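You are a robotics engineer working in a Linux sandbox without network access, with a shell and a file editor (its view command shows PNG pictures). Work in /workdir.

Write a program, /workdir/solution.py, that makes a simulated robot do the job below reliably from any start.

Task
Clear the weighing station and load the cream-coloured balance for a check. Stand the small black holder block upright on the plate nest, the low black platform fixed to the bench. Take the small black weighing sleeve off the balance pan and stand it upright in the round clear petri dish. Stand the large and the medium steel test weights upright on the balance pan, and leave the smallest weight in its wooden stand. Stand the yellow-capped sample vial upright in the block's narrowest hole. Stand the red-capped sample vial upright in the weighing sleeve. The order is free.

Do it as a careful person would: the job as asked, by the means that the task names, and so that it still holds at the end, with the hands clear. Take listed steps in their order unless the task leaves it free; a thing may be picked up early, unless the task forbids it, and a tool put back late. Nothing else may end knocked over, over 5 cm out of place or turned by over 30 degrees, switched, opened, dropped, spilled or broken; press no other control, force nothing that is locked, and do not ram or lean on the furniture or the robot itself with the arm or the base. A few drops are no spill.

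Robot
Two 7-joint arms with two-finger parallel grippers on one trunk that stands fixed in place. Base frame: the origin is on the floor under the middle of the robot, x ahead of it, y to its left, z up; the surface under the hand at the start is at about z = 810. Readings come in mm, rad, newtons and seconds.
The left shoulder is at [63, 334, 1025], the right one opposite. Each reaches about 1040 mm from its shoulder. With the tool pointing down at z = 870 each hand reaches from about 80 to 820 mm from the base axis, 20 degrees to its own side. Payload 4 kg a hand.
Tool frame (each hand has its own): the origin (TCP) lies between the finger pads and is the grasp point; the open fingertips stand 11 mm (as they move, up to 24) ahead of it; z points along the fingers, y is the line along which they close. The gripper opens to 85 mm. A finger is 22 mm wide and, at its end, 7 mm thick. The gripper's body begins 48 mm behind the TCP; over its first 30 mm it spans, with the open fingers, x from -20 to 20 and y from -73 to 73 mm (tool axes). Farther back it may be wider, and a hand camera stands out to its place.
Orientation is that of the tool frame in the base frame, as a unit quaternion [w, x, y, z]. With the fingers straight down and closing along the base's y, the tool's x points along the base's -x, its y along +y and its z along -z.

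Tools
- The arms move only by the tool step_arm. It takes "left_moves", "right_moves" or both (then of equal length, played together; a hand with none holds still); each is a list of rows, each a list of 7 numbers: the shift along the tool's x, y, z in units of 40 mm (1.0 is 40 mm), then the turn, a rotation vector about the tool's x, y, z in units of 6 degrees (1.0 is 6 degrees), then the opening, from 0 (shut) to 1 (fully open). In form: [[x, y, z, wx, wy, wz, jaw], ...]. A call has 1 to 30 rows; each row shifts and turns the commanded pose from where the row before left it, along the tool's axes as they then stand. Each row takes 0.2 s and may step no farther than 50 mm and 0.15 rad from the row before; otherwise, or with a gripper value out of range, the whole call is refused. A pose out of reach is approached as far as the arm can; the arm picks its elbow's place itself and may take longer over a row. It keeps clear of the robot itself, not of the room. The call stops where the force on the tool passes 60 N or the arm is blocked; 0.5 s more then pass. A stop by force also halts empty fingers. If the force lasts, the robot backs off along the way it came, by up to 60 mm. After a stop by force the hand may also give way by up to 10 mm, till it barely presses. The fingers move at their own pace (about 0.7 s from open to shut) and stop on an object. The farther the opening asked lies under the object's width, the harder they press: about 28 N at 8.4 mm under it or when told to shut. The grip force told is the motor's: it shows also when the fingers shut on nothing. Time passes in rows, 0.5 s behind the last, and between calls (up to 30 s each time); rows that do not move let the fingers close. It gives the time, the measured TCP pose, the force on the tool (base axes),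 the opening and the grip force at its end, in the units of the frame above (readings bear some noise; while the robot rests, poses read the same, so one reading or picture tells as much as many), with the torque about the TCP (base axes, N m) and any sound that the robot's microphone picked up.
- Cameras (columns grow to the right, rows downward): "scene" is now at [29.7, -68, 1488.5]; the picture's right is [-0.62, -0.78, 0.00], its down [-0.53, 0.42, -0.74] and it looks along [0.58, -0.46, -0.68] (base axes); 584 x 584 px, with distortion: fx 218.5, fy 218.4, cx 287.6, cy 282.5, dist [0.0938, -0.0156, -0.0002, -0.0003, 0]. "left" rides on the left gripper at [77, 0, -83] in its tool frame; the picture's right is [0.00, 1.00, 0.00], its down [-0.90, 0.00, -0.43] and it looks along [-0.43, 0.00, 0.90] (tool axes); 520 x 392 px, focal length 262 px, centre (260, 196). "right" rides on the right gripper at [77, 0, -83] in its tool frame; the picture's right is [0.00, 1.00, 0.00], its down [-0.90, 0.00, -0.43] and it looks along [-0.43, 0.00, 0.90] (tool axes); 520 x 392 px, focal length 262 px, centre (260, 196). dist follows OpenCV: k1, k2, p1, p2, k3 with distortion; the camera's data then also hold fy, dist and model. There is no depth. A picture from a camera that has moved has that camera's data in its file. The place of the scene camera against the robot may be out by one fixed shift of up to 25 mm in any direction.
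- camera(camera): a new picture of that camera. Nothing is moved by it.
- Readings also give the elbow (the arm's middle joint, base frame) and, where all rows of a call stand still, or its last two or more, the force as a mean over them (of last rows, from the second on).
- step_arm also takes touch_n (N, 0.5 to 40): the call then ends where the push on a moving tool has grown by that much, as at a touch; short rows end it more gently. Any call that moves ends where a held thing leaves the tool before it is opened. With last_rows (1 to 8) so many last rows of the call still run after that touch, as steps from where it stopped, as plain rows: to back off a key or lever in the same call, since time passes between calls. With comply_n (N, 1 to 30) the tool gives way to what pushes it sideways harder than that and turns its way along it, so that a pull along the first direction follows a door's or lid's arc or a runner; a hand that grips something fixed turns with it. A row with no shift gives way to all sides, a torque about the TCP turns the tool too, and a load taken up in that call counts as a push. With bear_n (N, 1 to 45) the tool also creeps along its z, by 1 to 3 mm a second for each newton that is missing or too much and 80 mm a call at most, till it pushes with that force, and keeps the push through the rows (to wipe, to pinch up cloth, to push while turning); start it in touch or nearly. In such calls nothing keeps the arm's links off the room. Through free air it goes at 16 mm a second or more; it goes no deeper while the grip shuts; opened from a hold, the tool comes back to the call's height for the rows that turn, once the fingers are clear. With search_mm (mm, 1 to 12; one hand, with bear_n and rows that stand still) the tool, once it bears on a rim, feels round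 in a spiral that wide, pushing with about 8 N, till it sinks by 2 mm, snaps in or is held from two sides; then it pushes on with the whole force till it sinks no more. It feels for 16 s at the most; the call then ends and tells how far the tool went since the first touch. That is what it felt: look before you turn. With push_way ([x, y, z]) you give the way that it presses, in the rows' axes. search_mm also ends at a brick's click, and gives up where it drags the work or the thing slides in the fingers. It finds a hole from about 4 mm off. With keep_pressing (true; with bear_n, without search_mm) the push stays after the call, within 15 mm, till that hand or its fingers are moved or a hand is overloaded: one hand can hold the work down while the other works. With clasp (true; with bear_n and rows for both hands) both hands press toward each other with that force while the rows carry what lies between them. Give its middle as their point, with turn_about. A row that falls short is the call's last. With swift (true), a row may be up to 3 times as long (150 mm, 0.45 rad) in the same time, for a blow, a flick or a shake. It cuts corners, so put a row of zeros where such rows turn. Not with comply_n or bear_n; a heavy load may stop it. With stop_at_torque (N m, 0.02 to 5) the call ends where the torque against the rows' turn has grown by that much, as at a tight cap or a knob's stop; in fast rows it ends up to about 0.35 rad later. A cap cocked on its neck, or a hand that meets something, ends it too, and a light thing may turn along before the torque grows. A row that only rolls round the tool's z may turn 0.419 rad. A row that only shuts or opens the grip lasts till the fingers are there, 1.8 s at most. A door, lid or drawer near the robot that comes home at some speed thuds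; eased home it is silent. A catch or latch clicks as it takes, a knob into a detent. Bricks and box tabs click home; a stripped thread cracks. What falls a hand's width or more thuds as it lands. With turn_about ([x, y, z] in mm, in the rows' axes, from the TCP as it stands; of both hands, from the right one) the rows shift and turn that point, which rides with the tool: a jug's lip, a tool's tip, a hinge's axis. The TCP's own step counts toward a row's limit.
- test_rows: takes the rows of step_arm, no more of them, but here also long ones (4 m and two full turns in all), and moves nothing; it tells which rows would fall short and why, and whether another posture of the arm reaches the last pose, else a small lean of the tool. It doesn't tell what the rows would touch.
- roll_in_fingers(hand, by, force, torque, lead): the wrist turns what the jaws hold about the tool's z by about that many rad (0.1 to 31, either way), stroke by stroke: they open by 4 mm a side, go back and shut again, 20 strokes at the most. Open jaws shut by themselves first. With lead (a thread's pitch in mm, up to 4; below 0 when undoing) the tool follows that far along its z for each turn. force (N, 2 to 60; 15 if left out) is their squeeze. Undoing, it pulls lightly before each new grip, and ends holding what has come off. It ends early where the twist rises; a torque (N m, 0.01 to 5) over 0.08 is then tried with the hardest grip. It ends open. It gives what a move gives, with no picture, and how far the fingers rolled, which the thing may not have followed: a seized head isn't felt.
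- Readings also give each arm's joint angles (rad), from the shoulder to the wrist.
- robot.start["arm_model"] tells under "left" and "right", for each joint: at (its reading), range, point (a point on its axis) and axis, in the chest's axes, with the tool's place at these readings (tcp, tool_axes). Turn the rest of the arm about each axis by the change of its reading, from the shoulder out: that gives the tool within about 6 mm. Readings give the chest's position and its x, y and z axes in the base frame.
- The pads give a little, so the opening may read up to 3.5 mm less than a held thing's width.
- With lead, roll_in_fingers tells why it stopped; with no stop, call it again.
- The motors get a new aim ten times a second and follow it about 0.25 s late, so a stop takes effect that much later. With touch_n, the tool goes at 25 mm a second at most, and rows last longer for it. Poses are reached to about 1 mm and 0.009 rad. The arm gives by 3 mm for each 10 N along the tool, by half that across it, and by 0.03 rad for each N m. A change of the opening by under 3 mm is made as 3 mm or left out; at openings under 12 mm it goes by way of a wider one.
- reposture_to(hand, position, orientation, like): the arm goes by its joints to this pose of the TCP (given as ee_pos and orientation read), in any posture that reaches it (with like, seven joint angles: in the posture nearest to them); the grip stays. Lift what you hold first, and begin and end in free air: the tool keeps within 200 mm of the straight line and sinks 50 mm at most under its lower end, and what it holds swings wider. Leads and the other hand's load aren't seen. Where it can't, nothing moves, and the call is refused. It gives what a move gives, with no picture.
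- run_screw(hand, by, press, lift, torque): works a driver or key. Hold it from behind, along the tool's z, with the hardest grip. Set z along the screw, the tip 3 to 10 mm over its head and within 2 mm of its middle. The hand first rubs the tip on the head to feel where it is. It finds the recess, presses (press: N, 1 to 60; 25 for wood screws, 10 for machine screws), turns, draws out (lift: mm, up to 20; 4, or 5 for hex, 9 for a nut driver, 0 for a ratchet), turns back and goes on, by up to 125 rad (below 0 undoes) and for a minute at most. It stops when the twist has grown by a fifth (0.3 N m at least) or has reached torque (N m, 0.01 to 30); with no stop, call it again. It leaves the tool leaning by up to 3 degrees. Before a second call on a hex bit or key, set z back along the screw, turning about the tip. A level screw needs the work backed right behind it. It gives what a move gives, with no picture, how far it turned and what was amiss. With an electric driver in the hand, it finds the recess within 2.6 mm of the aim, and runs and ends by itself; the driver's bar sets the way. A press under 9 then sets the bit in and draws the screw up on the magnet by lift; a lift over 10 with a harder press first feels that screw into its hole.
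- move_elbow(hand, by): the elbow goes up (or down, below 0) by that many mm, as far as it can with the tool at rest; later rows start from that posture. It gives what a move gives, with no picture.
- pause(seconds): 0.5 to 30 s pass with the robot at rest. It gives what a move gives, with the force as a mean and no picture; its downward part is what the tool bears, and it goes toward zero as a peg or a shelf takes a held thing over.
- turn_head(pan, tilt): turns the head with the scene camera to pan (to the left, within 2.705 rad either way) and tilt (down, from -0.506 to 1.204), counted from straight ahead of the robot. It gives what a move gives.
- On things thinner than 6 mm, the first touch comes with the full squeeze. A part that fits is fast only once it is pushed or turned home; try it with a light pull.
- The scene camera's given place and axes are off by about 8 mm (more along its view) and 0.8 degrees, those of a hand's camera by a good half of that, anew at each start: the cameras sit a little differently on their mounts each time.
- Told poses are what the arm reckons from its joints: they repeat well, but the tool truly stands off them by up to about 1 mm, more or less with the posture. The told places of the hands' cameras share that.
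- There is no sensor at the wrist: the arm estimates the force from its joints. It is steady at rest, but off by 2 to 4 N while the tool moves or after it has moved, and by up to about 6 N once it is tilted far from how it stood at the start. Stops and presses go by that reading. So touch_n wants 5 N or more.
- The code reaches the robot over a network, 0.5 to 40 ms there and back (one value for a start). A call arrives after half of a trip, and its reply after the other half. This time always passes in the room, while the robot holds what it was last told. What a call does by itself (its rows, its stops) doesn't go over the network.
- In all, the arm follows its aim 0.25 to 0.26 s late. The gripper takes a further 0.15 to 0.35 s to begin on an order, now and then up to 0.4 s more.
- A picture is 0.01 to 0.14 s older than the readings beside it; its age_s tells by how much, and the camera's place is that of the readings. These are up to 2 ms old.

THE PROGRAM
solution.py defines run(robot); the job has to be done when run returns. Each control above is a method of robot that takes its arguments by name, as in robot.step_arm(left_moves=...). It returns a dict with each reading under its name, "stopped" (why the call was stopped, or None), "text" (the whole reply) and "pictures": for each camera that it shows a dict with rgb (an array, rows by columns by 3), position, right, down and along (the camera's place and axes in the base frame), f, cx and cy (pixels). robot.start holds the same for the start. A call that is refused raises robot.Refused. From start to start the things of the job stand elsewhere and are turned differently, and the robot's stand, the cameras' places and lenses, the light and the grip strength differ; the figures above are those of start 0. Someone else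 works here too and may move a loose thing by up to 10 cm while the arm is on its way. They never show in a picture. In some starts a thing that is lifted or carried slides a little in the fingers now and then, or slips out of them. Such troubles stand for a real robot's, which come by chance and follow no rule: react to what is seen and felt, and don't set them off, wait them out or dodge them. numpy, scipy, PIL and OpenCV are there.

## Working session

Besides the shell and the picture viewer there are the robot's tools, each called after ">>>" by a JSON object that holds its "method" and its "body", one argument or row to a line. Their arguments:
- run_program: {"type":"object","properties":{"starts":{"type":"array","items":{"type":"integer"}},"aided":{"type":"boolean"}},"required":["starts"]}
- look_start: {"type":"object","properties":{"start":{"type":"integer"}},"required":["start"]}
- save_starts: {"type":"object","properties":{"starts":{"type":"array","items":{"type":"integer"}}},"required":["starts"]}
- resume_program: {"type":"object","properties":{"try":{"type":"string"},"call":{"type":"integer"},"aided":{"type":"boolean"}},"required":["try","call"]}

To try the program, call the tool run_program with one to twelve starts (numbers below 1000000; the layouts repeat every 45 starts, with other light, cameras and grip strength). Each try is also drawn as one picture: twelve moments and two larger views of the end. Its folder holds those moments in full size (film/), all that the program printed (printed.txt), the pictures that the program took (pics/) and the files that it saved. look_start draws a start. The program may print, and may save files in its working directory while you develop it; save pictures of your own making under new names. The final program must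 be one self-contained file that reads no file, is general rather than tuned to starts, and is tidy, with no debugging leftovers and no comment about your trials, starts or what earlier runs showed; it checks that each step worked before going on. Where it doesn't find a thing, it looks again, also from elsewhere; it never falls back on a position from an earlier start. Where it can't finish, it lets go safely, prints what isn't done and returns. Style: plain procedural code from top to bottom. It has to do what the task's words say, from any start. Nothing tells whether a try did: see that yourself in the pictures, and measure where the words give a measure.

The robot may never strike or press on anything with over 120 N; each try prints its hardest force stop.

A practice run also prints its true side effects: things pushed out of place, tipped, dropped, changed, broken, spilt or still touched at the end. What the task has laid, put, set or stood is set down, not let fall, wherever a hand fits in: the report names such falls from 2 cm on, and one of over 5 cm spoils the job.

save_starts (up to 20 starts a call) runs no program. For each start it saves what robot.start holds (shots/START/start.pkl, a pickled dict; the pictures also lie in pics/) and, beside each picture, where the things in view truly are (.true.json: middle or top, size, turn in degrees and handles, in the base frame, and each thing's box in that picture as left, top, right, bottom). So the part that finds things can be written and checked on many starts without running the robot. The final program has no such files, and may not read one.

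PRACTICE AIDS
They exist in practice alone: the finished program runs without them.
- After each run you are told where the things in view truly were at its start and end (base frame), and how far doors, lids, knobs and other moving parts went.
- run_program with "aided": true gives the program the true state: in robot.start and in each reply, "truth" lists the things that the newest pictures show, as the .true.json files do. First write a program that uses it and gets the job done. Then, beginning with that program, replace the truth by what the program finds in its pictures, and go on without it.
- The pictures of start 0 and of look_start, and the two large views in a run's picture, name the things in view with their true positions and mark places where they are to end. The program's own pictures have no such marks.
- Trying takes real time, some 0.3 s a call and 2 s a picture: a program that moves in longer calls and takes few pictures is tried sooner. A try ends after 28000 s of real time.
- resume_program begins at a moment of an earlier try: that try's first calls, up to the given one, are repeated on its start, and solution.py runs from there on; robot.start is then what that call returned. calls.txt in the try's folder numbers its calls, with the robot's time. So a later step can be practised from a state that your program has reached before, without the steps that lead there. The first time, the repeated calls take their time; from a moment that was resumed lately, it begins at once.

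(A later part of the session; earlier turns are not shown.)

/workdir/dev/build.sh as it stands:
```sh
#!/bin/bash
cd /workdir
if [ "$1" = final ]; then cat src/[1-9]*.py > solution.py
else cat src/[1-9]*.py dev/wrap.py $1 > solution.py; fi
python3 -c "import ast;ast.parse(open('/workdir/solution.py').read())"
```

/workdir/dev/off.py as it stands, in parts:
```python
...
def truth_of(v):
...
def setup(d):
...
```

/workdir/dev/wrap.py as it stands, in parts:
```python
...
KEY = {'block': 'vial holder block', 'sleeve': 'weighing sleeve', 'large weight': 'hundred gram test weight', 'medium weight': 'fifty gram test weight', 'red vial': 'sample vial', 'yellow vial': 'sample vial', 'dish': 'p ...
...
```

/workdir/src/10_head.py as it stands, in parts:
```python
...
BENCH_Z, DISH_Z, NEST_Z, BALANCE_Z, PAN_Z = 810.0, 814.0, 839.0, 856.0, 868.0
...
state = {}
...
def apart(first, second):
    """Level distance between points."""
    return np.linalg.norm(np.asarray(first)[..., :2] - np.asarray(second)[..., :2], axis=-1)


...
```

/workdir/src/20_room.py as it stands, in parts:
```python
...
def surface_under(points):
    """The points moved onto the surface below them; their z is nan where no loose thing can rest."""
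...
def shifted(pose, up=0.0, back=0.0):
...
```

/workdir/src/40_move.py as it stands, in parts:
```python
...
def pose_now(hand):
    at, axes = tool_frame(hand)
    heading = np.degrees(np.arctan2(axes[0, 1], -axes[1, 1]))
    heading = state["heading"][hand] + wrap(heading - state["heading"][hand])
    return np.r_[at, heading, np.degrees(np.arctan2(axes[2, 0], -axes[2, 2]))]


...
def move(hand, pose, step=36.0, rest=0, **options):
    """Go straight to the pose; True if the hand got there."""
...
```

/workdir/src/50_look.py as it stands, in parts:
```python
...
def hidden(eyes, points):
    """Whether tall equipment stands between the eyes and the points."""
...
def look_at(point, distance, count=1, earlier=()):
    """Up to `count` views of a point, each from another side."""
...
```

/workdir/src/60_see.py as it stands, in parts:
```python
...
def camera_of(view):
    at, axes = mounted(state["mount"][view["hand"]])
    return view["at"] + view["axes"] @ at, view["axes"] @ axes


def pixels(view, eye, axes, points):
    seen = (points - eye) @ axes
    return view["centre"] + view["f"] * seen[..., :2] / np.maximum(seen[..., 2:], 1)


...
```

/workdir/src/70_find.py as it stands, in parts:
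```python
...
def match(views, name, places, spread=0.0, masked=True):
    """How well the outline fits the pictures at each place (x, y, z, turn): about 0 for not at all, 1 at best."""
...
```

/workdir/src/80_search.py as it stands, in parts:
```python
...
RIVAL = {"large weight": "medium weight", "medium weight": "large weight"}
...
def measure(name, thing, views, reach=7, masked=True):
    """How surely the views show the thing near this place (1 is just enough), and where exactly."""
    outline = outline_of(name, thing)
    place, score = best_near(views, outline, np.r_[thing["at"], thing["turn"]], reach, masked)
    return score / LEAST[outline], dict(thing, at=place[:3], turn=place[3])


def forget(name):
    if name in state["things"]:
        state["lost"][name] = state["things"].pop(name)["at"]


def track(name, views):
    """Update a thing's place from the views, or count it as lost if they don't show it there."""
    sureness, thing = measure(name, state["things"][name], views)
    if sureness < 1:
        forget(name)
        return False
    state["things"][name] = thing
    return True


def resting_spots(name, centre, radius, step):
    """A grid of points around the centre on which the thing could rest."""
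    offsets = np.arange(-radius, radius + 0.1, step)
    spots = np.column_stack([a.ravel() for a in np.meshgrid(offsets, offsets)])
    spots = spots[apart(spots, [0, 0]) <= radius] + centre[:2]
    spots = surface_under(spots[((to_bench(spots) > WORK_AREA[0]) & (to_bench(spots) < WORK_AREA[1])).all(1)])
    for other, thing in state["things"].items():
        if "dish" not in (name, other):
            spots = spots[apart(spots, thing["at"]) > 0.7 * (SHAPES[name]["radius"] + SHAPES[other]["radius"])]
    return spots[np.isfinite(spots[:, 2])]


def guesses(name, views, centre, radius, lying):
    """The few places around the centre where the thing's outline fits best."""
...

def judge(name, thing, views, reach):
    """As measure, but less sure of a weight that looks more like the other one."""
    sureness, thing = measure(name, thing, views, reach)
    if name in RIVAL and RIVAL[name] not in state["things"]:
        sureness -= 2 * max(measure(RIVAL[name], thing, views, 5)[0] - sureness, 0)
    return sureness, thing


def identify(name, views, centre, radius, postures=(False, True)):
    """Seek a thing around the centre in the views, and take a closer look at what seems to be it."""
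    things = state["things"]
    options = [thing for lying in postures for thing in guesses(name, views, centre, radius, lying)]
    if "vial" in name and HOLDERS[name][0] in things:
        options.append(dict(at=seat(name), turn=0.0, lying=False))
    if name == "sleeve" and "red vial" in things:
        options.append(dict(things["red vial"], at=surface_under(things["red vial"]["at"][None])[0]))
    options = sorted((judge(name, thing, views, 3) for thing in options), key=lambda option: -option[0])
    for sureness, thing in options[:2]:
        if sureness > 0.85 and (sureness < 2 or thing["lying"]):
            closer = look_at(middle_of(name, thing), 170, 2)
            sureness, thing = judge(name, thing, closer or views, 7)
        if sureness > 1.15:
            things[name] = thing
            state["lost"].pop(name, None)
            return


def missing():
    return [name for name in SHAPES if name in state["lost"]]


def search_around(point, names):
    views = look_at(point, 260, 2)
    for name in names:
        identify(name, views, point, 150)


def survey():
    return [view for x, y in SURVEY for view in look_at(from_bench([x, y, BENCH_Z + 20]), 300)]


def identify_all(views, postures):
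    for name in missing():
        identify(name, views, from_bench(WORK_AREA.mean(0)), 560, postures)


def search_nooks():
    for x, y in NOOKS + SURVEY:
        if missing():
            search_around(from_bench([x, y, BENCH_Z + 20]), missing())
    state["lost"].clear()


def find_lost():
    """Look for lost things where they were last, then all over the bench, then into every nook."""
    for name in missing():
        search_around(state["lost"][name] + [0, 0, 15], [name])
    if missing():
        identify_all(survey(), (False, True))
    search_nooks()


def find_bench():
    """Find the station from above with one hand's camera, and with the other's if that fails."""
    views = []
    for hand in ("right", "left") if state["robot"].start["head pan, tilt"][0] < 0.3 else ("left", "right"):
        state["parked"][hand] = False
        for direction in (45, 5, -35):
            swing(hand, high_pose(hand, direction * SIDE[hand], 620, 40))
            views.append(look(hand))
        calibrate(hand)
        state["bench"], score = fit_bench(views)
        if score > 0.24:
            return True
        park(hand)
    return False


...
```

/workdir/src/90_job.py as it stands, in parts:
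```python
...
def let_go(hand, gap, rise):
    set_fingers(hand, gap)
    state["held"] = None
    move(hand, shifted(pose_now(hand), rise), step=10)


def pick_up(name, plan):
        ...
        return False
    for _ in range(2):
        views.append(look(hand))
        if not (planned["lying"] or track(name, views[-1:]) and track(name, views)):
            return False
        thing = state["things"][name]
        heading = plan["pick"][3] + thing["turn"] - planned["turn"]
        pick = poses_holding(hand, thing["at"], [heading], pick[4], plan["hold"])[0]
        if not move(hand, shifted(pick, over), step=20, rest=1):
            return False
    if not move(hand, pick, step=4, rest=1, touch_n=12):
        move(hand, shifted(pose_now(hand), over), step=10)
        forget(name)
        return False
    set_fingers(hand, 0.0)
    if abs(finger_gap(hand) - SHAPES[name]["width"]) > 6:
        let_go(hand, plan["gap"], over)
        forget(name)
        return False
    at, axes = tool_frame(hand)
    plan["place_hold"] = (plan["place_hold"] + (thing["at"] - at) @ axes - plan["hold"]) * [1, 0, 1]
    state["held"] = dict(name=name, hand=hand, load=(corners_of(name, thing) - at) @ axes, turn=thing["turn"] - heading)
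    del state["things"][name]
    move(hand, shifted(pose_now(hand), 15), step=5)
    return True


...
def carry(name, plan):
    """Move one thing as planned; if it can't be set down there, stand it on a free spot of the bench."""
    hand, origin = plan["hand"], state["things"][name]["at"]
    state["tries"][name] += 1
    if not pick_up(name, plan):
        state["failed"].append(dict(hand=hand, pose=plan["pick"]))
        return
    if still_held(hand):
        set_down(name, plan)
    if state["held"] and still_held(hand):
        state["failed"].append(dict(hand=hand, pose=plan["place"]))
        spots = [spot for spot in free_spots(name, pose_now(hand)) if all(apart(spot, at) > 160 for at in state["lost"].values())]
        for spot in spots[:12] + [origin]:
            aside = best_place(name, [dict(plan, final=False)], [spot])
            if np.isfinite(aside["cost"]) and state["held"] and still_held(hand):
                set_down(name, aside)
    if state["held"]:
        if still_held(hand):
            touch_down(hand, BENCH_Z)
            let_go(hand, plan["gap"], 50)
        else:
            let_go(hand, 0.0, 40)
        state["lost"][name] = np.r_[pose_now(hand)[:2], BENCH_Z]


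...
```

```bash
cd /workdir; cat dev/off.py dev/lying.py dev/lyrect.py dev/lytest.py dev/exp_lay.py dev/mont.py
```

```text
import sys,time; sys.path.insert(0,'/workdir/dev')
from data import *
from mont import mont
exec(''.join(open(f).read() for f in sorted(glob.glob('/workdir/src/[1-8]*.py'))))
np.set_printoptions(suppress=True,precision=2,linewidth=200)
NAMES = {"vial holder block": "block", "weighing sleeve": "sleeve", "petri dish": "dish", "hundred gram test weight": "large weight", "fifty gram test weight": "medium weight"}
def truth_of(v):
    if 'T' in v: return v['T']
    out={}
    for t in v['truth'] or []:
        n=NAMES.get(t['name']); p=np.array(t.get('centre',t.get('top',[0,0,0])),float)
        if t['name']=='sample vial':
            b=to_bench(p)
            if b[1]<-185 and b[0]<-80: continue
            uv=pixels(v,*camera_of(v),p+[0,0,20*(t.get('tilt',0)<45)])
            if not(12<uv[0]<508 and 12<uv[1]<380): continue
            w=12 if t.get('tilt',0)>45 else 7
            pa=layers_of(v)[max(int(uv[1])-w,0):int(uv[1])+w+1,max(int(uv[0])-w,0):int(uv[0])+w+1]; pa=pa-np.median(layers_of(v)[::9,::9],(0,1))
            r,y=np.percentile(pa[...,1],85),np.percentile(pa[...,2],85)
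            if max(r,y)<.12: continue
            n='red vial' if r>y else 'yellow vial'
        if n:
            z=t['foot_top_z'][0] if 'foot_top_z' in t else p[2]-(3 if n=='sleeve' else 4)
            out[n]=np.r_[p[:2],z,t['yaw'],t.get('tilt',0)]
    v['T']=out
    return out
def setup(d):
    D=load(d); state.clear(); V=D['shots']
    state.update({'bench':D['bench'],'mount':{},'things':{},'held':None,'failed':[],'parked':{'left':False,'right':False},'finger views':{},'D':D})
    for h in SIDE:
        rgb=np.ascontiguousarray(cv2.imread(f'{d}/pics/000_{h}.png')[:,:,::-1])
        state['finger views'][h]=[dict(hand=h,rgb=rgb,gap=85.2,f=V[0]['f'],centre=V[0]['centre'])]+[v for v in V[:18] if v['hand']==h and v['gap']>84.6]; calibrate(h)
    for v in V:
        if 'load' not in v:
            v['load']=None
            c=[t for t in v['truth'] if v['held'] and t['name']==KEY[v['held']]]
            if c:
                t=min(c,key=lambda t:np.linalg.norm(np.array(t.get('centre',t.get('top')))-v['at'])); p=t.get('centre',t.get('top'))
                v['load']=(corners_of(v['held'],dict(at=np.r_[p[:2],t.get('foot_top_z',[p[2]-3])[0]],turn=t['yaw'],lying=False))-v['at'])@v['axes']
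    return V
def overlay(v,name,place,half=40,size=256,g=.7,dots=True):
    eye,axes=camera_of(v); o=OUTLINES[name]; p=np.array(place[:3]); p=p+[0,0,AXIS_HEIGHT.get(name,0)]
    P=o[:,:3]@outline_axes(name,np.array([place[3]]),(eye-p)[None])[0].T+p; uv=pixels(v,eye,axes,P); c=uv.mean(0); k=size/2/(half*v['f']/((P.mean(0)-eye)@axes[:,2]))
    im=cv2.warpAffine(v['rgb'],np.array([[k,0,size/2-k*c[0]],[0,k,size/2-k*c[1]]]),(size,size),flags=cv2.INTER_CUBIC); im=(255*(im/255.)**g).astype(np.uint8)
    for q,r in zip((uv-c)*k+size/2,o) if dots else []: cv2.circle(im,tuple(int(round(a*4)) for a in q),4,{-1:(0,160,255),0:(0,255,0),1:(255,60,255),2:(255,255,0),3:(255,0,0),4:(255,255,255)}[int(r[6])],-1,cv2.LINE_AA,2)
    return im
exec(open('/workdir/dev/off.py').read())
import re
def cases():
    """(name, truth dict, views) for each thing laid down"""
    for d in sorted(glob.glob('/workdir/runs/015_start*')):
        V=setup(d)
        for l in open(d+'/log.txt'):
            m=re.match(r'## t\d+ p(\d+) laid (.*?) (\{.*)',l)
            if m:
                i=int(m[1]); t=eval(m[3]); W=V[i:i+7]
                t=min([x for x in W[2]['truth'] if x['name']==t['name']],key=lambda x:apart(x.get('centre',x.get('top')),t.get('centre',t.get('top'))))
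                yield d,m[2],t,W,V
def crop(v,p,half=36,size=200,g=.65):
    eye,axes=camera_of(v); c=pixels(v,eye,axes,p); k=size/2/(half*v['f']/((p-eye)@axes[:,2]))
    im=cv2.warpAffine(v['rgb'],np.array([[k,0,size/2-k*c[0]],[0,k,size/2-k*c[1]]]),(size,size),flags=cv2.INTER_CUBIC); return (255*(im/255.)**g).astype(np.uint8)
if __name__=='__main__':
    R={}
    for d,n,t,W,V in cases():
        p=np.array(t.get('centre',t.get('top')),float)
        R.setdefault(n,[]).extend(crop(W[i],p,50 if n=='block' else 30) for i in (1,2,4))
    mont([im for n in R for im in (R[n]+[np.zeros((200,200,3),np.uint8)]*9)[:9]],9,'/tmp/m.png')
exec(open('/workdir/dev/lying.py').read().split("if __name__")[0])
def true_lying(n,t,W):
    p=np.array(t.get('centre',t.get('top')),float); T=np.arange(0,360,3.)
    P=np.array([[*(p[:2]+turned([8*(n=='sleeve'),0],a)),810,a] for a in T])
    sc=match(W[1:5],'lying '+n,P,1.0); b=P[sc.argmax()]
    return dict(at=b[:3],turn=b[3],lying=True)
if __name__=='__main__':
  ims=[]
  for d,n,t,W,V in cases():
    if n!='sleeve' and 'weight' not in n: continue
    th=true_lying(n,t,W); print(n,th)
    for v in W:
        eye,axes=camera_of(v); p=th['at']+[0,0,AXIS_HEIGHT['lying '+n]]; A=outline_axes('lying '+n,np.array([th['turn']]),(eye-p)[None])[0]
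        x,y=np.meshgrid(np.linspace(-25,25,250),np.linspace(20,-20,200))
        im=cv2.remap(v['rgb'],*np.float32(pixels(v,eye,axes,p+x[...,None]*A[:,0]+y[...,None]*A[:,1])).transpose(2,0,1),cv2.INTER_CUBIC)
        im=(255*(im/255.)**.65).astype(np.uint8); im[::25,::25]=(255,0,0); im[1::25,::25]=(255,0,0); ims.append(im)
  mont(ims,7,'/tmp/m.png')
exec(open('/workdir/dev/lyrect.py').read().split("if __name__=='__main__':")[0])
ims=[]
for d,n,t,W,V in cases():
    if 'lying '+n not in OUTLINES or len(sys.argv)>1 and sys.argv[1] not in n: continue
    p=np.array(t.get('centre',t.get('top')),float); t0=time.time()
    state['things']={k:dict(at=x[:3],turn=x[3],lying=x[4]>45) for w in W for k,x in truth_of(w).items() if k!=n}
    for w in W:
        for j,x in enumerate(w['truth']):
            if x.get('tilt',0)>45 and (x['name'] in NAMES or x['name']=='sample vial') and apart(x['centre'],p)>5: state['things'][{'sample vial':'red vial' if n!='red vial' else 'yellow vial'}.get(x['name'],NAMES.get(x['name']))]=dict(at=np.r_[x['centre'][:2],810],turn=0,lying=True)
    from_truth=true_lying(n,t,W); print('at truth: coarse',match(W[5:7],'lying '+n,np.r_[from_truth['at'],from_truth['turn']][None],3.2),'fine',measure(n,from_truth,W[5:7],3)[0]*LEAST['lying '+n])
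    G=guesses(n,W[5:7],p+[30,20,0],150,True); t1=time.time()-t0
    O=sorted((measure(n,g,W[5:7],3) for g in G),key=lambda o:-o[0]); L=LEAST['lying '+n]
    s,th=measure(n,O[0][1],W[1:5],7)
    flip=measure(n,dict(th,turn=th['turn']+180),W[1:3],7)[0]
    singles=[measure(n,th,[w],7) for w in W[:5]]
    print(d[-2:],n,'%.1fs'%t1,[(round(o[0]*L,2),int(apart(o[1]['at'],p)),int(wrap(o[1]['turn']-th['turn']))) for o in O],'close %.2f flip %.2f'%(s*L,flip*L),'err',turned(th['at'][:2]-p[:2],-th['turn']),
       '\n     singles',[(round(a*L,2),*np.round(turned(b['at'][:2]-th['at'][:2],-th['turn']),1).tolist(),int(wrap(b['turn']-th['turn']))) for a,b in singles])
    ims+=[overlay(W[i],'lying '+n,np.r_[th['at'],th['turn']],half=50 if n=='block' else 28,size=200) for i in (1,2,4)]+[overlay(W[5],'lying '+n,np.r_[o[1]['at'],o[1]['turn']],half=40,size=200) for o in O]
mont(ims,8,'/tmp/m.png')

_find_everything = find_everything
def find_everything():
    _find_everything(); seed = int(abs(state["bench"][0]) + abs(state["bench"][1]) + abs(state["things"]["dish"]["at"][0])); rng = np.random.default_rng(seed)
    for name in [LAY[i] for i in rng.permutation(len(LAY))[:3]]:
        if name not in state["things"]: continue
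        G = [dict(g, place_tilt=g["tilt"] - 90, final=False) for g in picks(name, state["things"][name]) if 54 <= g["tilt"] <= 70]
        if not G: continue
        r, hh = SHAPES[name]["radius"], SHAPES[name]["height"]
        for g in G: g["place_hold"] = g["hold"] + axes_of(0, g["tilt"]).T @ [0, 0, hh / 2] + axes_of(0, g["place_tilt"]).T @ [0, 0, -r - 12]
        free = free_spots(name, from_bench([100, 280, 0])); plan = best_place(name, G, list(free[rng.permutation(min(len(free), 24))[:2]]))
        if not np.isfinite(plan["cost"]) or not pick_up(name, plan): note("skip", name); continue
        h = plan["hand"]; place = plan["place"] + [0, 0, 0, rng.uniform(-90, 90), 0]
        if strain(h, place) > 0.9 or clearance(h, place[None], 30)[0] < 3: place = plan["place"]
        if not travel(h, shifted(place, 25)): note("no way", name)
        touch_down(h, place[2] - 30); set_fingers(h, plan["gap"]); state["held"] = None; move(h, shifted(pose_now(h), 35), step=8)
        v = look(h); t = min([t for t in v["truth"] if t["name"] == KEY[name]], key=lambda t: apart(t.get("centre", t.get("top")), v["at"]))
        note("laid", name, t); p = np.array(t.get("centre", t.get("top")), float)
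        state["things"][name] = dict(at=np.r_[p[:2], BENCH_Z], turn=0, lying=True); forget(name); find_lost()
LAY = ["sleeve", "red vial", "yellow vial", "large weight", "medium weight"]
import sys,pickle,numpy as np,cv2
def mont(ims,cols,out,scale=1,labels=None):
    h=max(i.shape[0] for i in ims); w=max(i.shape[1] for i in ims)
    rows=-(-len(ims)//cols); W=np.zeros((rows*h,cols*w,3),np.uint8)
    for k,i in enumerate(ims):
        y,x=k//cols*h,k%cols*w; W[y:y+i.shape[0],x:x+i.shape[1]]=i
        if labels: cv2.putText(W,str(labels[k]),(x+3,y+14),0,0.5,(0,255,0),1)
    if scale!=1: W=cv2.resize(W,None,fx=scale,fy=scale,interpolation=cv2.INTER_CUBIC if scale>1 else cv2.INTER_AREA)
    cv2.imwrite(out,W[:,:,::-1])
if __name__=='__main__':
    L=pickle.load(open(sys.argv[1],'rb')); idx=eval(sys.argv[2]); g=float(sys.argv[5]) if len(sys.argv)>5 else 1
    mont([(255*(L[i]['rgb']/255.)**g).astype(np.uint8) for i in idx],int(sys.argv[3]),'/tmp/m.png',float(sys.argv[4]),list(idx))
```

```bash
cd /workdir; cat dev/data.py; grep '^##' runs/019_start4/log.txt | grep -n -i -E 'medium|laid|check' | cut -c1-220 | head -60
```

```text
import pickle,glob,numpy as np,cv2,os
def load(d,img=True):
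    D=pickle.load(open(d+'/shots.pkl','rb'))
    files=sorted((f for f in glob.glob(d+'/pics/*.png') if not os.path.basename(f).startswith('000_')),key=lambda f:int(os.path.basename(f).split('_')[0]))
    for i,s in enumerate(D['shots']):
        s['index']=i; s['run']=d; s['file']=files[i]
        if img: s['rgb']=np.ascontiguousarray(cv2.imread(s['file'])[:,:,::-1])
    return D
KEY={'block':'vial holder block','sleeve':'weighing sleeve','large weight':'hundred gram test weight','medium weight':'fifty gram test weight','red vial':'sample vial','yellow vial':'sample vial'}
def inhand(d):
    D=load(d,False); last=None; out=[]
    for s in D['shots']:
        if s['held']:
            c=[t for t in s['truth'] if t['name']==KEY[s['held']]]
            if not c: continue
            t=min(c,key=lambda t:np.linalg.norm(np.array(t.get('centre',t.get('top')))-s['at']))
            o=s['axes'].T@(np.array(t.get('centre',t.get('top')))-s['at'])
            if last is None or last[0]!=s['held']: last=(s['held'],o)
            if np.linalg.norm(o-last[1])>1.9 or t.get('tilt',0)>1: out.append((s['index'],s['held'],np.round(o-last[1],1).tolist(),t.get('tilt')))
        else: last=None
    return out
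if __name__=='__main__':
    import sys
    for d in sys.argv[1:]: print(d,inhand(d)[:12])
28:## t77 p18   measure medium weight views 12 r 3 sure 2.20 bench [-71.5,383.1,810.0] shift [-1.6,-1.0] err[-0.5,-1.3] 
29:## t77 p18   measure medium weight views 12 r 3 sure 1.33 bench [389.6,574.2,810.0] shift [-0.6,-2.8] err[192.5,459.0] 
30:## t77 p18   measure medium weight views 12 r 3 sure 1.14 bench [423.2,-4.4,810.0] shift [-1.5,-3.0] err[623.6,71.7] 
31:## t77 p18   measure medium weight views 12 r 3 sure 0.99 bench [426.9,-30.6,810.0] shift [1.6,-1.0] err[644.7,55.7] 
32:## t77 p18   measure medium weight views 12 r 3 sure 0.91 bench [294.0,473.7,868.0] shift [-0.8,-3.4] err[195.4,320.4] 
33:## t77 p18 < identify medium weight True
41:## t146 p21   measure medium weight views 1 r 7 sure 1.61 bench [-70.4,382.8,810.0] shift [1.0,0.5] err[0.5,-0.8] 
42:## t146 p21   measure medium weight views 1 r 7 sure 1.61 bench [-70.4,382.8,810.0] shift [0.0,0.0] err[0.5,-0.8] 
43:## t148 p22   measure medium weight views 1 r 7 sure 1.50 bench [-69.9,383.0,810.0] shift [0.2,0.5] err[0.7,-0.3] 
44:## t148 p22   measure medium weight views 2 r 7 sure 1.71 bench [-70.2,382.7,810.0] shift [0.0,-0.4] err[0.7,-0.6] 
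47:## t184 p23 laid medium weight {'name': 'fifty gram test weight', 'centre': [572.0, -202.0, 819.0], 'size': [18.0, 18.0, 30.0], 'yaw': 101.0, 'tilt': 90, 'foot_top_z': [810.0, 829.0]}
48:## t184 p23 > forget medium weight
49:## t184 p23 > search_around [-86.2,164.4,825.0] ['medium weight']
50:## t201 p25   measure medium weight views 2 r 3 sure 1.31 bench [-79.9,162.0,810.0] shift [0.1,-0.2] err[6.1,2.8] tilt 90 
51:## t201 p25   measure medium weight views 2 r 3 sure 1.21 bench [-17.3,154.2,810.0] shift [-0.9,2.2] err[56.1,41.2] tilt 90 
52:## t201 p25   measure medium weight views 2 r 3 sure 1.15 bench [-25.4,123.1,810.0] shift [3.2,-1.5] err[72.2,13.5] tilt 90 
53:## t201 p25   measure medium weight views 2 r 3 sure 1.03 bench [-26.6,94.2,810.0] shift [1.8,-1.9] err[91.8,-7.9] tilt 90 
54:## t201 p25   measure medium weight views 2 r 3 sure 1.00 bench [-26.4,109.9,810.0] shift [2.9,0.4] err[80.9,3.4] tilt 90 
55:## t201 p25   measure lying medium weight views 2 r 3 sure 0.97 bench [19.4,93.7,810.0] shift [-1.2,2.1] err[124.8,24.1] tilt 90 
56:## t201 p25   measure lying medium weight views 2 r 3 sure 1.06 bench [19.0,76.3,810.0] shift [-1.2,-2.5] err[136.7,11.5] tilt 90 
57:## t201 p25   measure lying medium weight views 2 r 3 sure 0.98 bench [23.7,80.1,810.0] shift [-0.6,-0.5] err[137.4,17.5] tilt 90 
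58:## t201 p25   measure lying medium weight views 2 r 3 sure 0.92 bench [34.3,241.3,810.0] shift [1.5,1.5] err[31.5,139.5] tilt 90 
59:## t225 p27   measure medium weight views 2 r 7 sure 1.34 bench [-80.3,159.6,810.0] shift [1.5,-2.0] err[7.6,0.8] tilt 90 
60:## t225 p27 < identify medium weight True
67:## t277 p30 laid large weight {'name': 'hundred gram test weight', 'centre': [770.0, 152.0, 821.0], 'size': [22.0, 22.0, 39.0], 'yaw': 127.0, 'tilt': 90, 'foot_top_z': [808.0, 834.0]}
83:## t359 p37 laid sleeve {'name': 'weighing sleeve', 'top': [914.0, -144.0, 822.0], 'size': [16.0, 16.0], 'yaw': 65.0}
103:## t519 p47 > carry medium weight left pick [572.5,-199.3,841.7,-15.6,38.0] place [646.0,279.4,899.7,35.5,38.0] cost 0.35 final True gap 32.00
104:## t545 p48   measure medium weight views 1 r 7 sure 1.26 bench [-80.9,160.5,810.0] shift [-1.1,0.2] err[6.5,1.0] tilt 90 
105:## t545 p48   measure medium weight views 1 r 7 sure 1.29 bench [-86.5,164.5,810.0] shift [-6.8,-1.1] err[-0.2,-0.1] tilt 90 
106:## t548 p49   measure medium weight views 1 r 7 sure 1.42 bench [-80.8,159.9,810.0] shift [7.2,0.8] err[7.0,0.6] tilt 90 
107:## t548 p49   measure medium weight views 2 r 7 sure 1.46 bench [-80.9,160.4,810.0] shift [-0.4,0.2] err[6.6,0.9] tilt 90 
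110:## t579 p50   measure medium weight views 1 r 7 sure 1.45 bench [305.3,455.0,868.0] shift [-6.5,-3.6] err[0.5,1.0] tilt 90 
111:## t579 p50 < set_down medium weight held False 31.90
191:## t1051 p74 > check_work
198:## t1102 p80   measure medium weight views 2 r 7 sure 1.18 bench [303.9,460.3,868.0] shift [-4.8,2.8] err[-4.2,3.8] tilt 90 
```

```bash
cd /workdir; cat > dev/post.py <<'EOF'
exec(open('/workdir/dev/off.py').read())
# standing vs lying score for close views
import itertools
names=sys.argv[1].split(',')
res=[]
for d in sorted(glob.glob(sys.argv[2])):
    V=setup(d)
    for i,v in enumerate(V):
        if v['truth'] is None or i<18: continue
        T=truth_of(v)
        for n in names:
            if n not in T or v['held']==n: continue
            t=T[n]; eye,axes=camera_of(v)
            raw=[x for x in v['truth'] if x['name']==KEY[n]]; raw=min(raw,key=lambda x:apart(x.get('centre',x.get('top')),t))
            lying=t[4]>45 or (n=='sleeve' and raw['top'][2]-surface_under(t[None])[0][2]>8)
            at=surface_under(t[None,:3])[0]
            if not np.isfinite(at[2]): continue
            if 'vial' in n and not lying and abs(t[2]-at[2])>2: continue
            uv=pixels(v,eye,axes,at+[0,0,15]); dist=np.linalg.norm(eye-at)
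            if dist>290 or not(60<uv[0]<460 and 40<uv[1]<300) or hidden(eye,at+[0,0,15]): continue
            state['things']={}
            s=max((measure(n,g,[v],3) for g in guesses(n,[v],at,15,False)[:2]),key=lambda o:o[0])
            l=max((measure(n,g,[v],3) for g in guesses(n,[v],s[1]['at'],16,True)[:3]),key=lambda o:o[0])
            print(d[-12:],i,n,'LYING' if lying else 'stand','dist %d'%dist,'s %.2f l %.2f'%(s[0],l[0]),'err s %.1f l %.1f'%(apart(s[1]['at'],at),apart(l[1]['at'],at)),flush=True)
EOF
(time python3 dev/post.py "medium weight,large weight" "runs/019_*") > /tmp/post_w.txt 2>&1 &
(time python3 dev/post.py "sleeve,red vial,yellow vial" "runs/019_*") > /tmp/post_o.txt 2>&1; wait; grep LYING /tmp/post_w.txt | cut -c1-100; grep -c stand /tmp/post_w.txt; tail -4 /tmp/post_w.txt
```

```text
/019_start12 27 medium weight LYING dist 157 s 1.27 l 0.95 err s 17.8 l 6.4
/019_start12 28 medium weight LYING dist 271 s 1.42 l 1.42 err s 8.0 l 2.9
/019_start12 29 medium weight LYING dist 270 s 1.05 l 1.72 err s 8.2 l 1.7
/019_start12 30 medium weight LYING dist 218 s 1.30 l 1.45 err s 7.4 l 2.6
/019_start12 31 medium weight LYING dist 217 s 0.97 l 1.72 err s 8.4 l 1.8
/019_start12 32 medium weight LYING dist 214 s 1.15 l 1.64 err s 3.9 l 3.1
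/019_start12 33 medium weight LYING dist 163 s 1.16 l 1.24 err s 7.5 l 2.9
s/019_start4 23 medium weight LYING dist 170 s 1.21 l 1.14 err s 16.5 l 2.6
s/019_start4 24 medium weight LYING dist 282 s 1.74 l 1.71 err s 7.4 l 1.5
s/019_start4 25 medium weight LYING dist 280 s 1.04 l 0.90 err s 8.9 l 7.6
s/019_start4 26 medium weight LYING dist 235 s 1.42 l 1.70 err s 7.7 l 1.4
s/019_start4 27 medium weight LYING dist 220 s 1.08 l 1.61 err s 7.7 l 1.7
s/019_start4 28 medium weight LYING dist 264 s 1.35 l 0.91 err s 12.2 l 18.2
s/019_start4 29 medium weight LYING dist 216 s 1.00 l 1.21 err s 12.0 l 1.0
s/019_start4 30 large weight LYING dist 158 s 0.75 l 1.03 err s 9.3 l 1.2
s/019_start4 31 large weight LYING dist 282 s 1.30 l 1.70 err s 2.3 l 0.7
s/019_start4 32 large weight LYING dist 280 s 1.10 l 0.97 err s 12.4 l 5.7
s/019_start4 33 large weight LYING dist 230 s 1.30 l 1.59 err s 2.3 l 0.8
s/019_start4 34 large weight LYING dist 289 s 1.15 l 1.30 err s 4.3 l 1.8
s/019_start4 42 large weight LYING dist 232 s 1.19 l 1.19 err s 8.9 l 24.9
s/019_start4 43 large weight LYING dist 177 s 1.11 l 1.26 err s 1.8 l 6.0
s/019_start4 48 medium weight LYING dist 234 s 1.29 l 1.85 err s 0.3 l 1.3
s/019_start4 49 medium weight LYING dist 186 s 1.43 l 1.89 err s 7.5 l 1.0
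s/019_start4 50 medium weight LYING dist 184 s 1.48 l 2.00 err s 7.9 l 0.7
s/019_start4 60 medium weight LYING dist 188 s 1.52 l 1.91 err s 1.4 l 0.8
s/019_start4 79 medium weight LYING dist 200 s 1.19 l 1.54 err s 2.1 l 1.4
s/019_start4 80 medium weight LYING dist 204 s 1.37 l 1.68 err s 5.6 l 2.2
101

real	0m14.014s
user	0m12.932s
sys	0m0.771s
```

```bash
cd /workdir; cat > dev/poststat.py <<'EOF'
import sys,re,numpy as np
R={}
for f in sys.argv[1:]:
  for l in open(f):
    m=re.match(r'(\S+) (\d+) (.*) (LYING|stand) dist (\d+) s (\S+) l (\S+) err s (\S+) l (\S+)',l)
    if m: R.setdefault((m[3],m[4]),[]).append((float(m[6]),float(m[7]),float(m[8]),m[1],m[2]))
for k in sorted(R):
    a=np.array([r[:3] for r in R[k]]); q=[0,10,50,90,100]
    print(k,len(a),'s',np.percentile(a[:,0],q).round(2),'l',np.percentile(a[:,1],q).round(2),'s-l',np.percentile(a[:,0]-a[:,1],q).round(2))
EOF
python3 dev/poststat.py /tmp/post_w.txt /tmp/post_o.txt
```

```text
('large weight', 'LYING') 7 s [0.75 0.96 1.15 1.3  1.3 ] l [0.97 1.01 1.26 1.63 1.7 ] s-l [-0.4  -0.33 -0.15  0.05  0.13]
('large weight', 'stand') 57 s [1.04 1.53 1.89 2.17 2.35] l [0.75 0.87 1.03 1.24 1.33] s-l [-0.12  0.49  0.89  1.18  1.45]
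('medium weight', 'LYING') 20 s [0.97 1.04 1.28 1.48 1.74] l [0.9  0.95 1.62 1.89 2.  ] s-l [-0.75 -0.57 -0.29  0.16  0.44]
('medium weight', 'stand') 44 s [1.19 1.54 1.92 2.22 2.34] l [0.72 0.87 0.99 1.16 1.22] s-l [0.03 0.52 0.9  1.21 1.37]
('red vial', 'LYING') 6 s [0.09 0.16 0.24 0.45 0.54] l [0.86 0.97 1.22 1.42 1.47] s-l [-1.18 -1.16 -0.88 -0.72 -0.63]
('red vial', 'stand') 49 s [1.1  1.99 2.8  3.03 3.09] l [0.62 0.78 1.01 1.17 1.39] s-l [0.26 1.11 1.7  1.94 2.14]
('sleeve', 'LYING') 64 s [0.53 0.7  0.83 0.95 1.33] l [0.63 0.94 1.44 1.68 1.77] s-l [-0.91 -0.83 -0.64 -0.07  0.38]
('sleeve', 'stand') 91 s [0.51 0.65 1.49 1.69 2.05] l [0.53 0.63 0.8  1.03 1.32] s-l [-0.44 -0.08  0.65  0.96  1.17]
('yellow vial', 'LYING') 3 s [0.31 0.34 0.46 0.56 0.58] l [1.28 1.29 1.34 1.44 1.47] s-l [-1.16 -1.09 -0.82 -0.77 -0.76]
('yellow vial', 'stand') 34 s [1.44 1.89 2.99 3.32 3.51] l [0.28 0.62 0.92 1.2  1.25] s-l [0.96 1.24 2.04 2.19 2.36]
```

```bash
cd /workdir; python3 - <<'EOF'
import re
p='src/80_search.py'; s=open(p).read()
old=s[s.index('def track(name, views):'):s.index('def resting_spots')]
s=s.replace(old,'')
s=s.replace('''        if "dish" not in (name, other):
            spots''','''        if "dish" not in (name, other) and other != name:
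            spots''')
old=s[s.index('def judge(name'):s.index('def identify(name')]
new='''def judge(name, thing, views, reach):
    """As measure, but a weight may turn out to lie, and is less sure where it looks more like the other one."""
    sureness, thing = measure(name, thing, views, reach)
    if name in RIVAL and not thing["lying"] and sureness < 2:
        options = [measure(name, guess, views, 3) for guess in guesses(name, views, thing["at"], 16, True)[:3]]
        sureness, thing = max([(sureness, thing)] + options, key=lambda option: option[0] + 0.3 * (option[1]["lying"] and option[0] > 1.15))
    if name in RIVAL and RIVAL[name] not in state["things"]:
        sureness -= 2 * max(measure(RIVAL[name], thing, views, 5)[0] - sureness, 0)
    return sureness, thing


def track(name, views):
    """Update a standing thing's place from the views, or count it as lost if they don't show it standing there."""
    sureness, thing = judge(name, state["things"][name], views, 7)
    if sureness < 1 or thing["lying"]:
        forget(name)
        return False
    state["things"][name] = thing
    return True


def check_around(point):
    """After a mishap, see whether the things near it still stand where they did."""
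    near = [name for name, thing in state["things"].items() if apart(thing["at"], point) < 170]
    views = look_at(np.r_[point[:2], BENCH_Z + 30], 280, 2) if near else []
    for name in near if views else []:
        track(name, views)


'''
s=s.replace(old,new)
open(p,'w').write(s)

p='src/90_job.py'; s=open(p).read()
s=s.replace('''        if not move(hand, shifted(pick, over), step=20, rest=1):
            return False
''','''        if not move(hand, shifted(pick, over), step=5, rest=1, touch_n=12):
            move(hand, shifted(pose_now(hand), 30), step=10)
            return False
''')
s=s.replace('''        state["failed"].append(dict(hand=hand, pose=plan["pick"]))
        return
''','''        state["failed"].append(dict(hand=hand, pose=plan["pick"]))
        check_around(origin)
        return
''')
open(p,'w').write(s)
EOF
sed -n 1,60p src/90_job.py >/dev/null; dev/build.sh; grep -n "def carry" -A28 src/90_job.py
```

```text
145:def carry(name, plan):
146-    """Move one thing as planned; if it can't be set down there, stand it on a free spot of the bench."""
147-    hand, origin = plan["hand"], state["things"][name]["at"]
148-    state["tries"][name] += 1
149-    if not pick_up(name, plan):
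150-        state["failed"].append(dict(hand=hand, pose=plan["pick"]))
151-        check_around(origin)
152-        return
153-    if still_held(hand):
154-        set_down(name, plan)
155-    if state["held"] and still_held(hand):
156-        state["failed"].append(dict(hand=hand, pose=plan["place"]))
157-        spots = [spot for spot in free_spots(name, pose_now(hand)) if all(apart(spot, at) > 160 for at in state["lost"].values())]
158-        for spot in spots[:12] + [origin]:
159-            aside = best_place(name, [dict(plan, final=False)], [spot])
160-            if np.isfinite(aside["cost"]) and state["held"] and still_held(hand):
161-                set_down(name, aside)
162-    if state["held"]:
163-        if still_held(hand):
164-            touch_down(hand, BENCH_Z)
165-            let_go(hand, plan["gap"], 50)
166-        else:
167-            let_go(hand, 0.0, 40)
168-        state["lost"][name] = np.r_[pose_now(hand)[:2], BENCH_Z]
169-
170-
171-# ---------------------------------------------------------------- the job
172-
173-def begin(robot):
```

```bash
cd /workdir; python3 - <<'EOF'
p='src/80_search.py'; s=open(p).read()
old=s[s.index('def check_around'):s.index('def identify(name')]
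s=s.replace(old,'')
s=s.replace('''    for name in names:
        identify(name, views, point, 150)
''','''    for name in names:
        identify(name, views, point, 150)
    return views
''')
old=s[s.index('def find_lost'):s.index('def find_bench')]
new='''def find_lost():
    """Look for lost things where they were last, and after their neighbours; then all over the bench and into every nook."""
    sought = []
    while any(name not in sought for name in missing()):
        name = next(name for name in missing() if name not in sought)
        point = state["lost"][name] + [0, 0, 15]
        neighbours = [other for other, thing in state["things"].items() if apart(thing["at"], point) < 140 and other not in sought]
        views = search_around(point, [name])
        for other in neighbours if views else []:
            track(other, views)
        sought.append(name)
    if missing():
        identify_all(survey(), (False, True))
    search_nooks()


'''
s=s.replace(old,new)
open(p,'w').write(s)
p='src/90_job.py'; s=open(p).read()
s=s.replace('''        check_around(origin)
''','''        forget(name)
''')
s=s.replace('''        move(hand, shifted(pose_now(hand), over), step=10)
        forget(name)
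''','''        move(hand, shifted(pose_now(hand), over), step=10)
''')
s=s.replace('''        let_go(hand, plan["gap"], over)
        forget(name)
''','''        let_go(hand, plan["gap"], over)
''')
open(p,'w').write(s)
EOF
dev/build.sh; cat > dev/sum.sh <<'EOF'
#!/bin/bash
# compact summary of runs: dev/sum.sh 020
for d in /workdir/runs/$1_start*; do echo "== $(basename $d): $(tail -2 $d/printed.txt | tr '\n' ' ' | cut -c1-200)"
grep -E '^## .*(> carry|> forget|FAILED|NO ROUTE|stir_in False|pick_up False|straighten)|Traceback|REFUSED' $d/log.txt | sed -E 's/^## (t[0-9]+) p[0-9]+ /\1 /; s/ pick \[.*cost/ c/; s/ gap .*//; s/> carry //; s/final True//; s/final False/ASIDE/' | cut -c1-60 | tr '\n' ';'; echo; done
EOF
chmod +x dev/sum.sh
```

```text
(no output)
```

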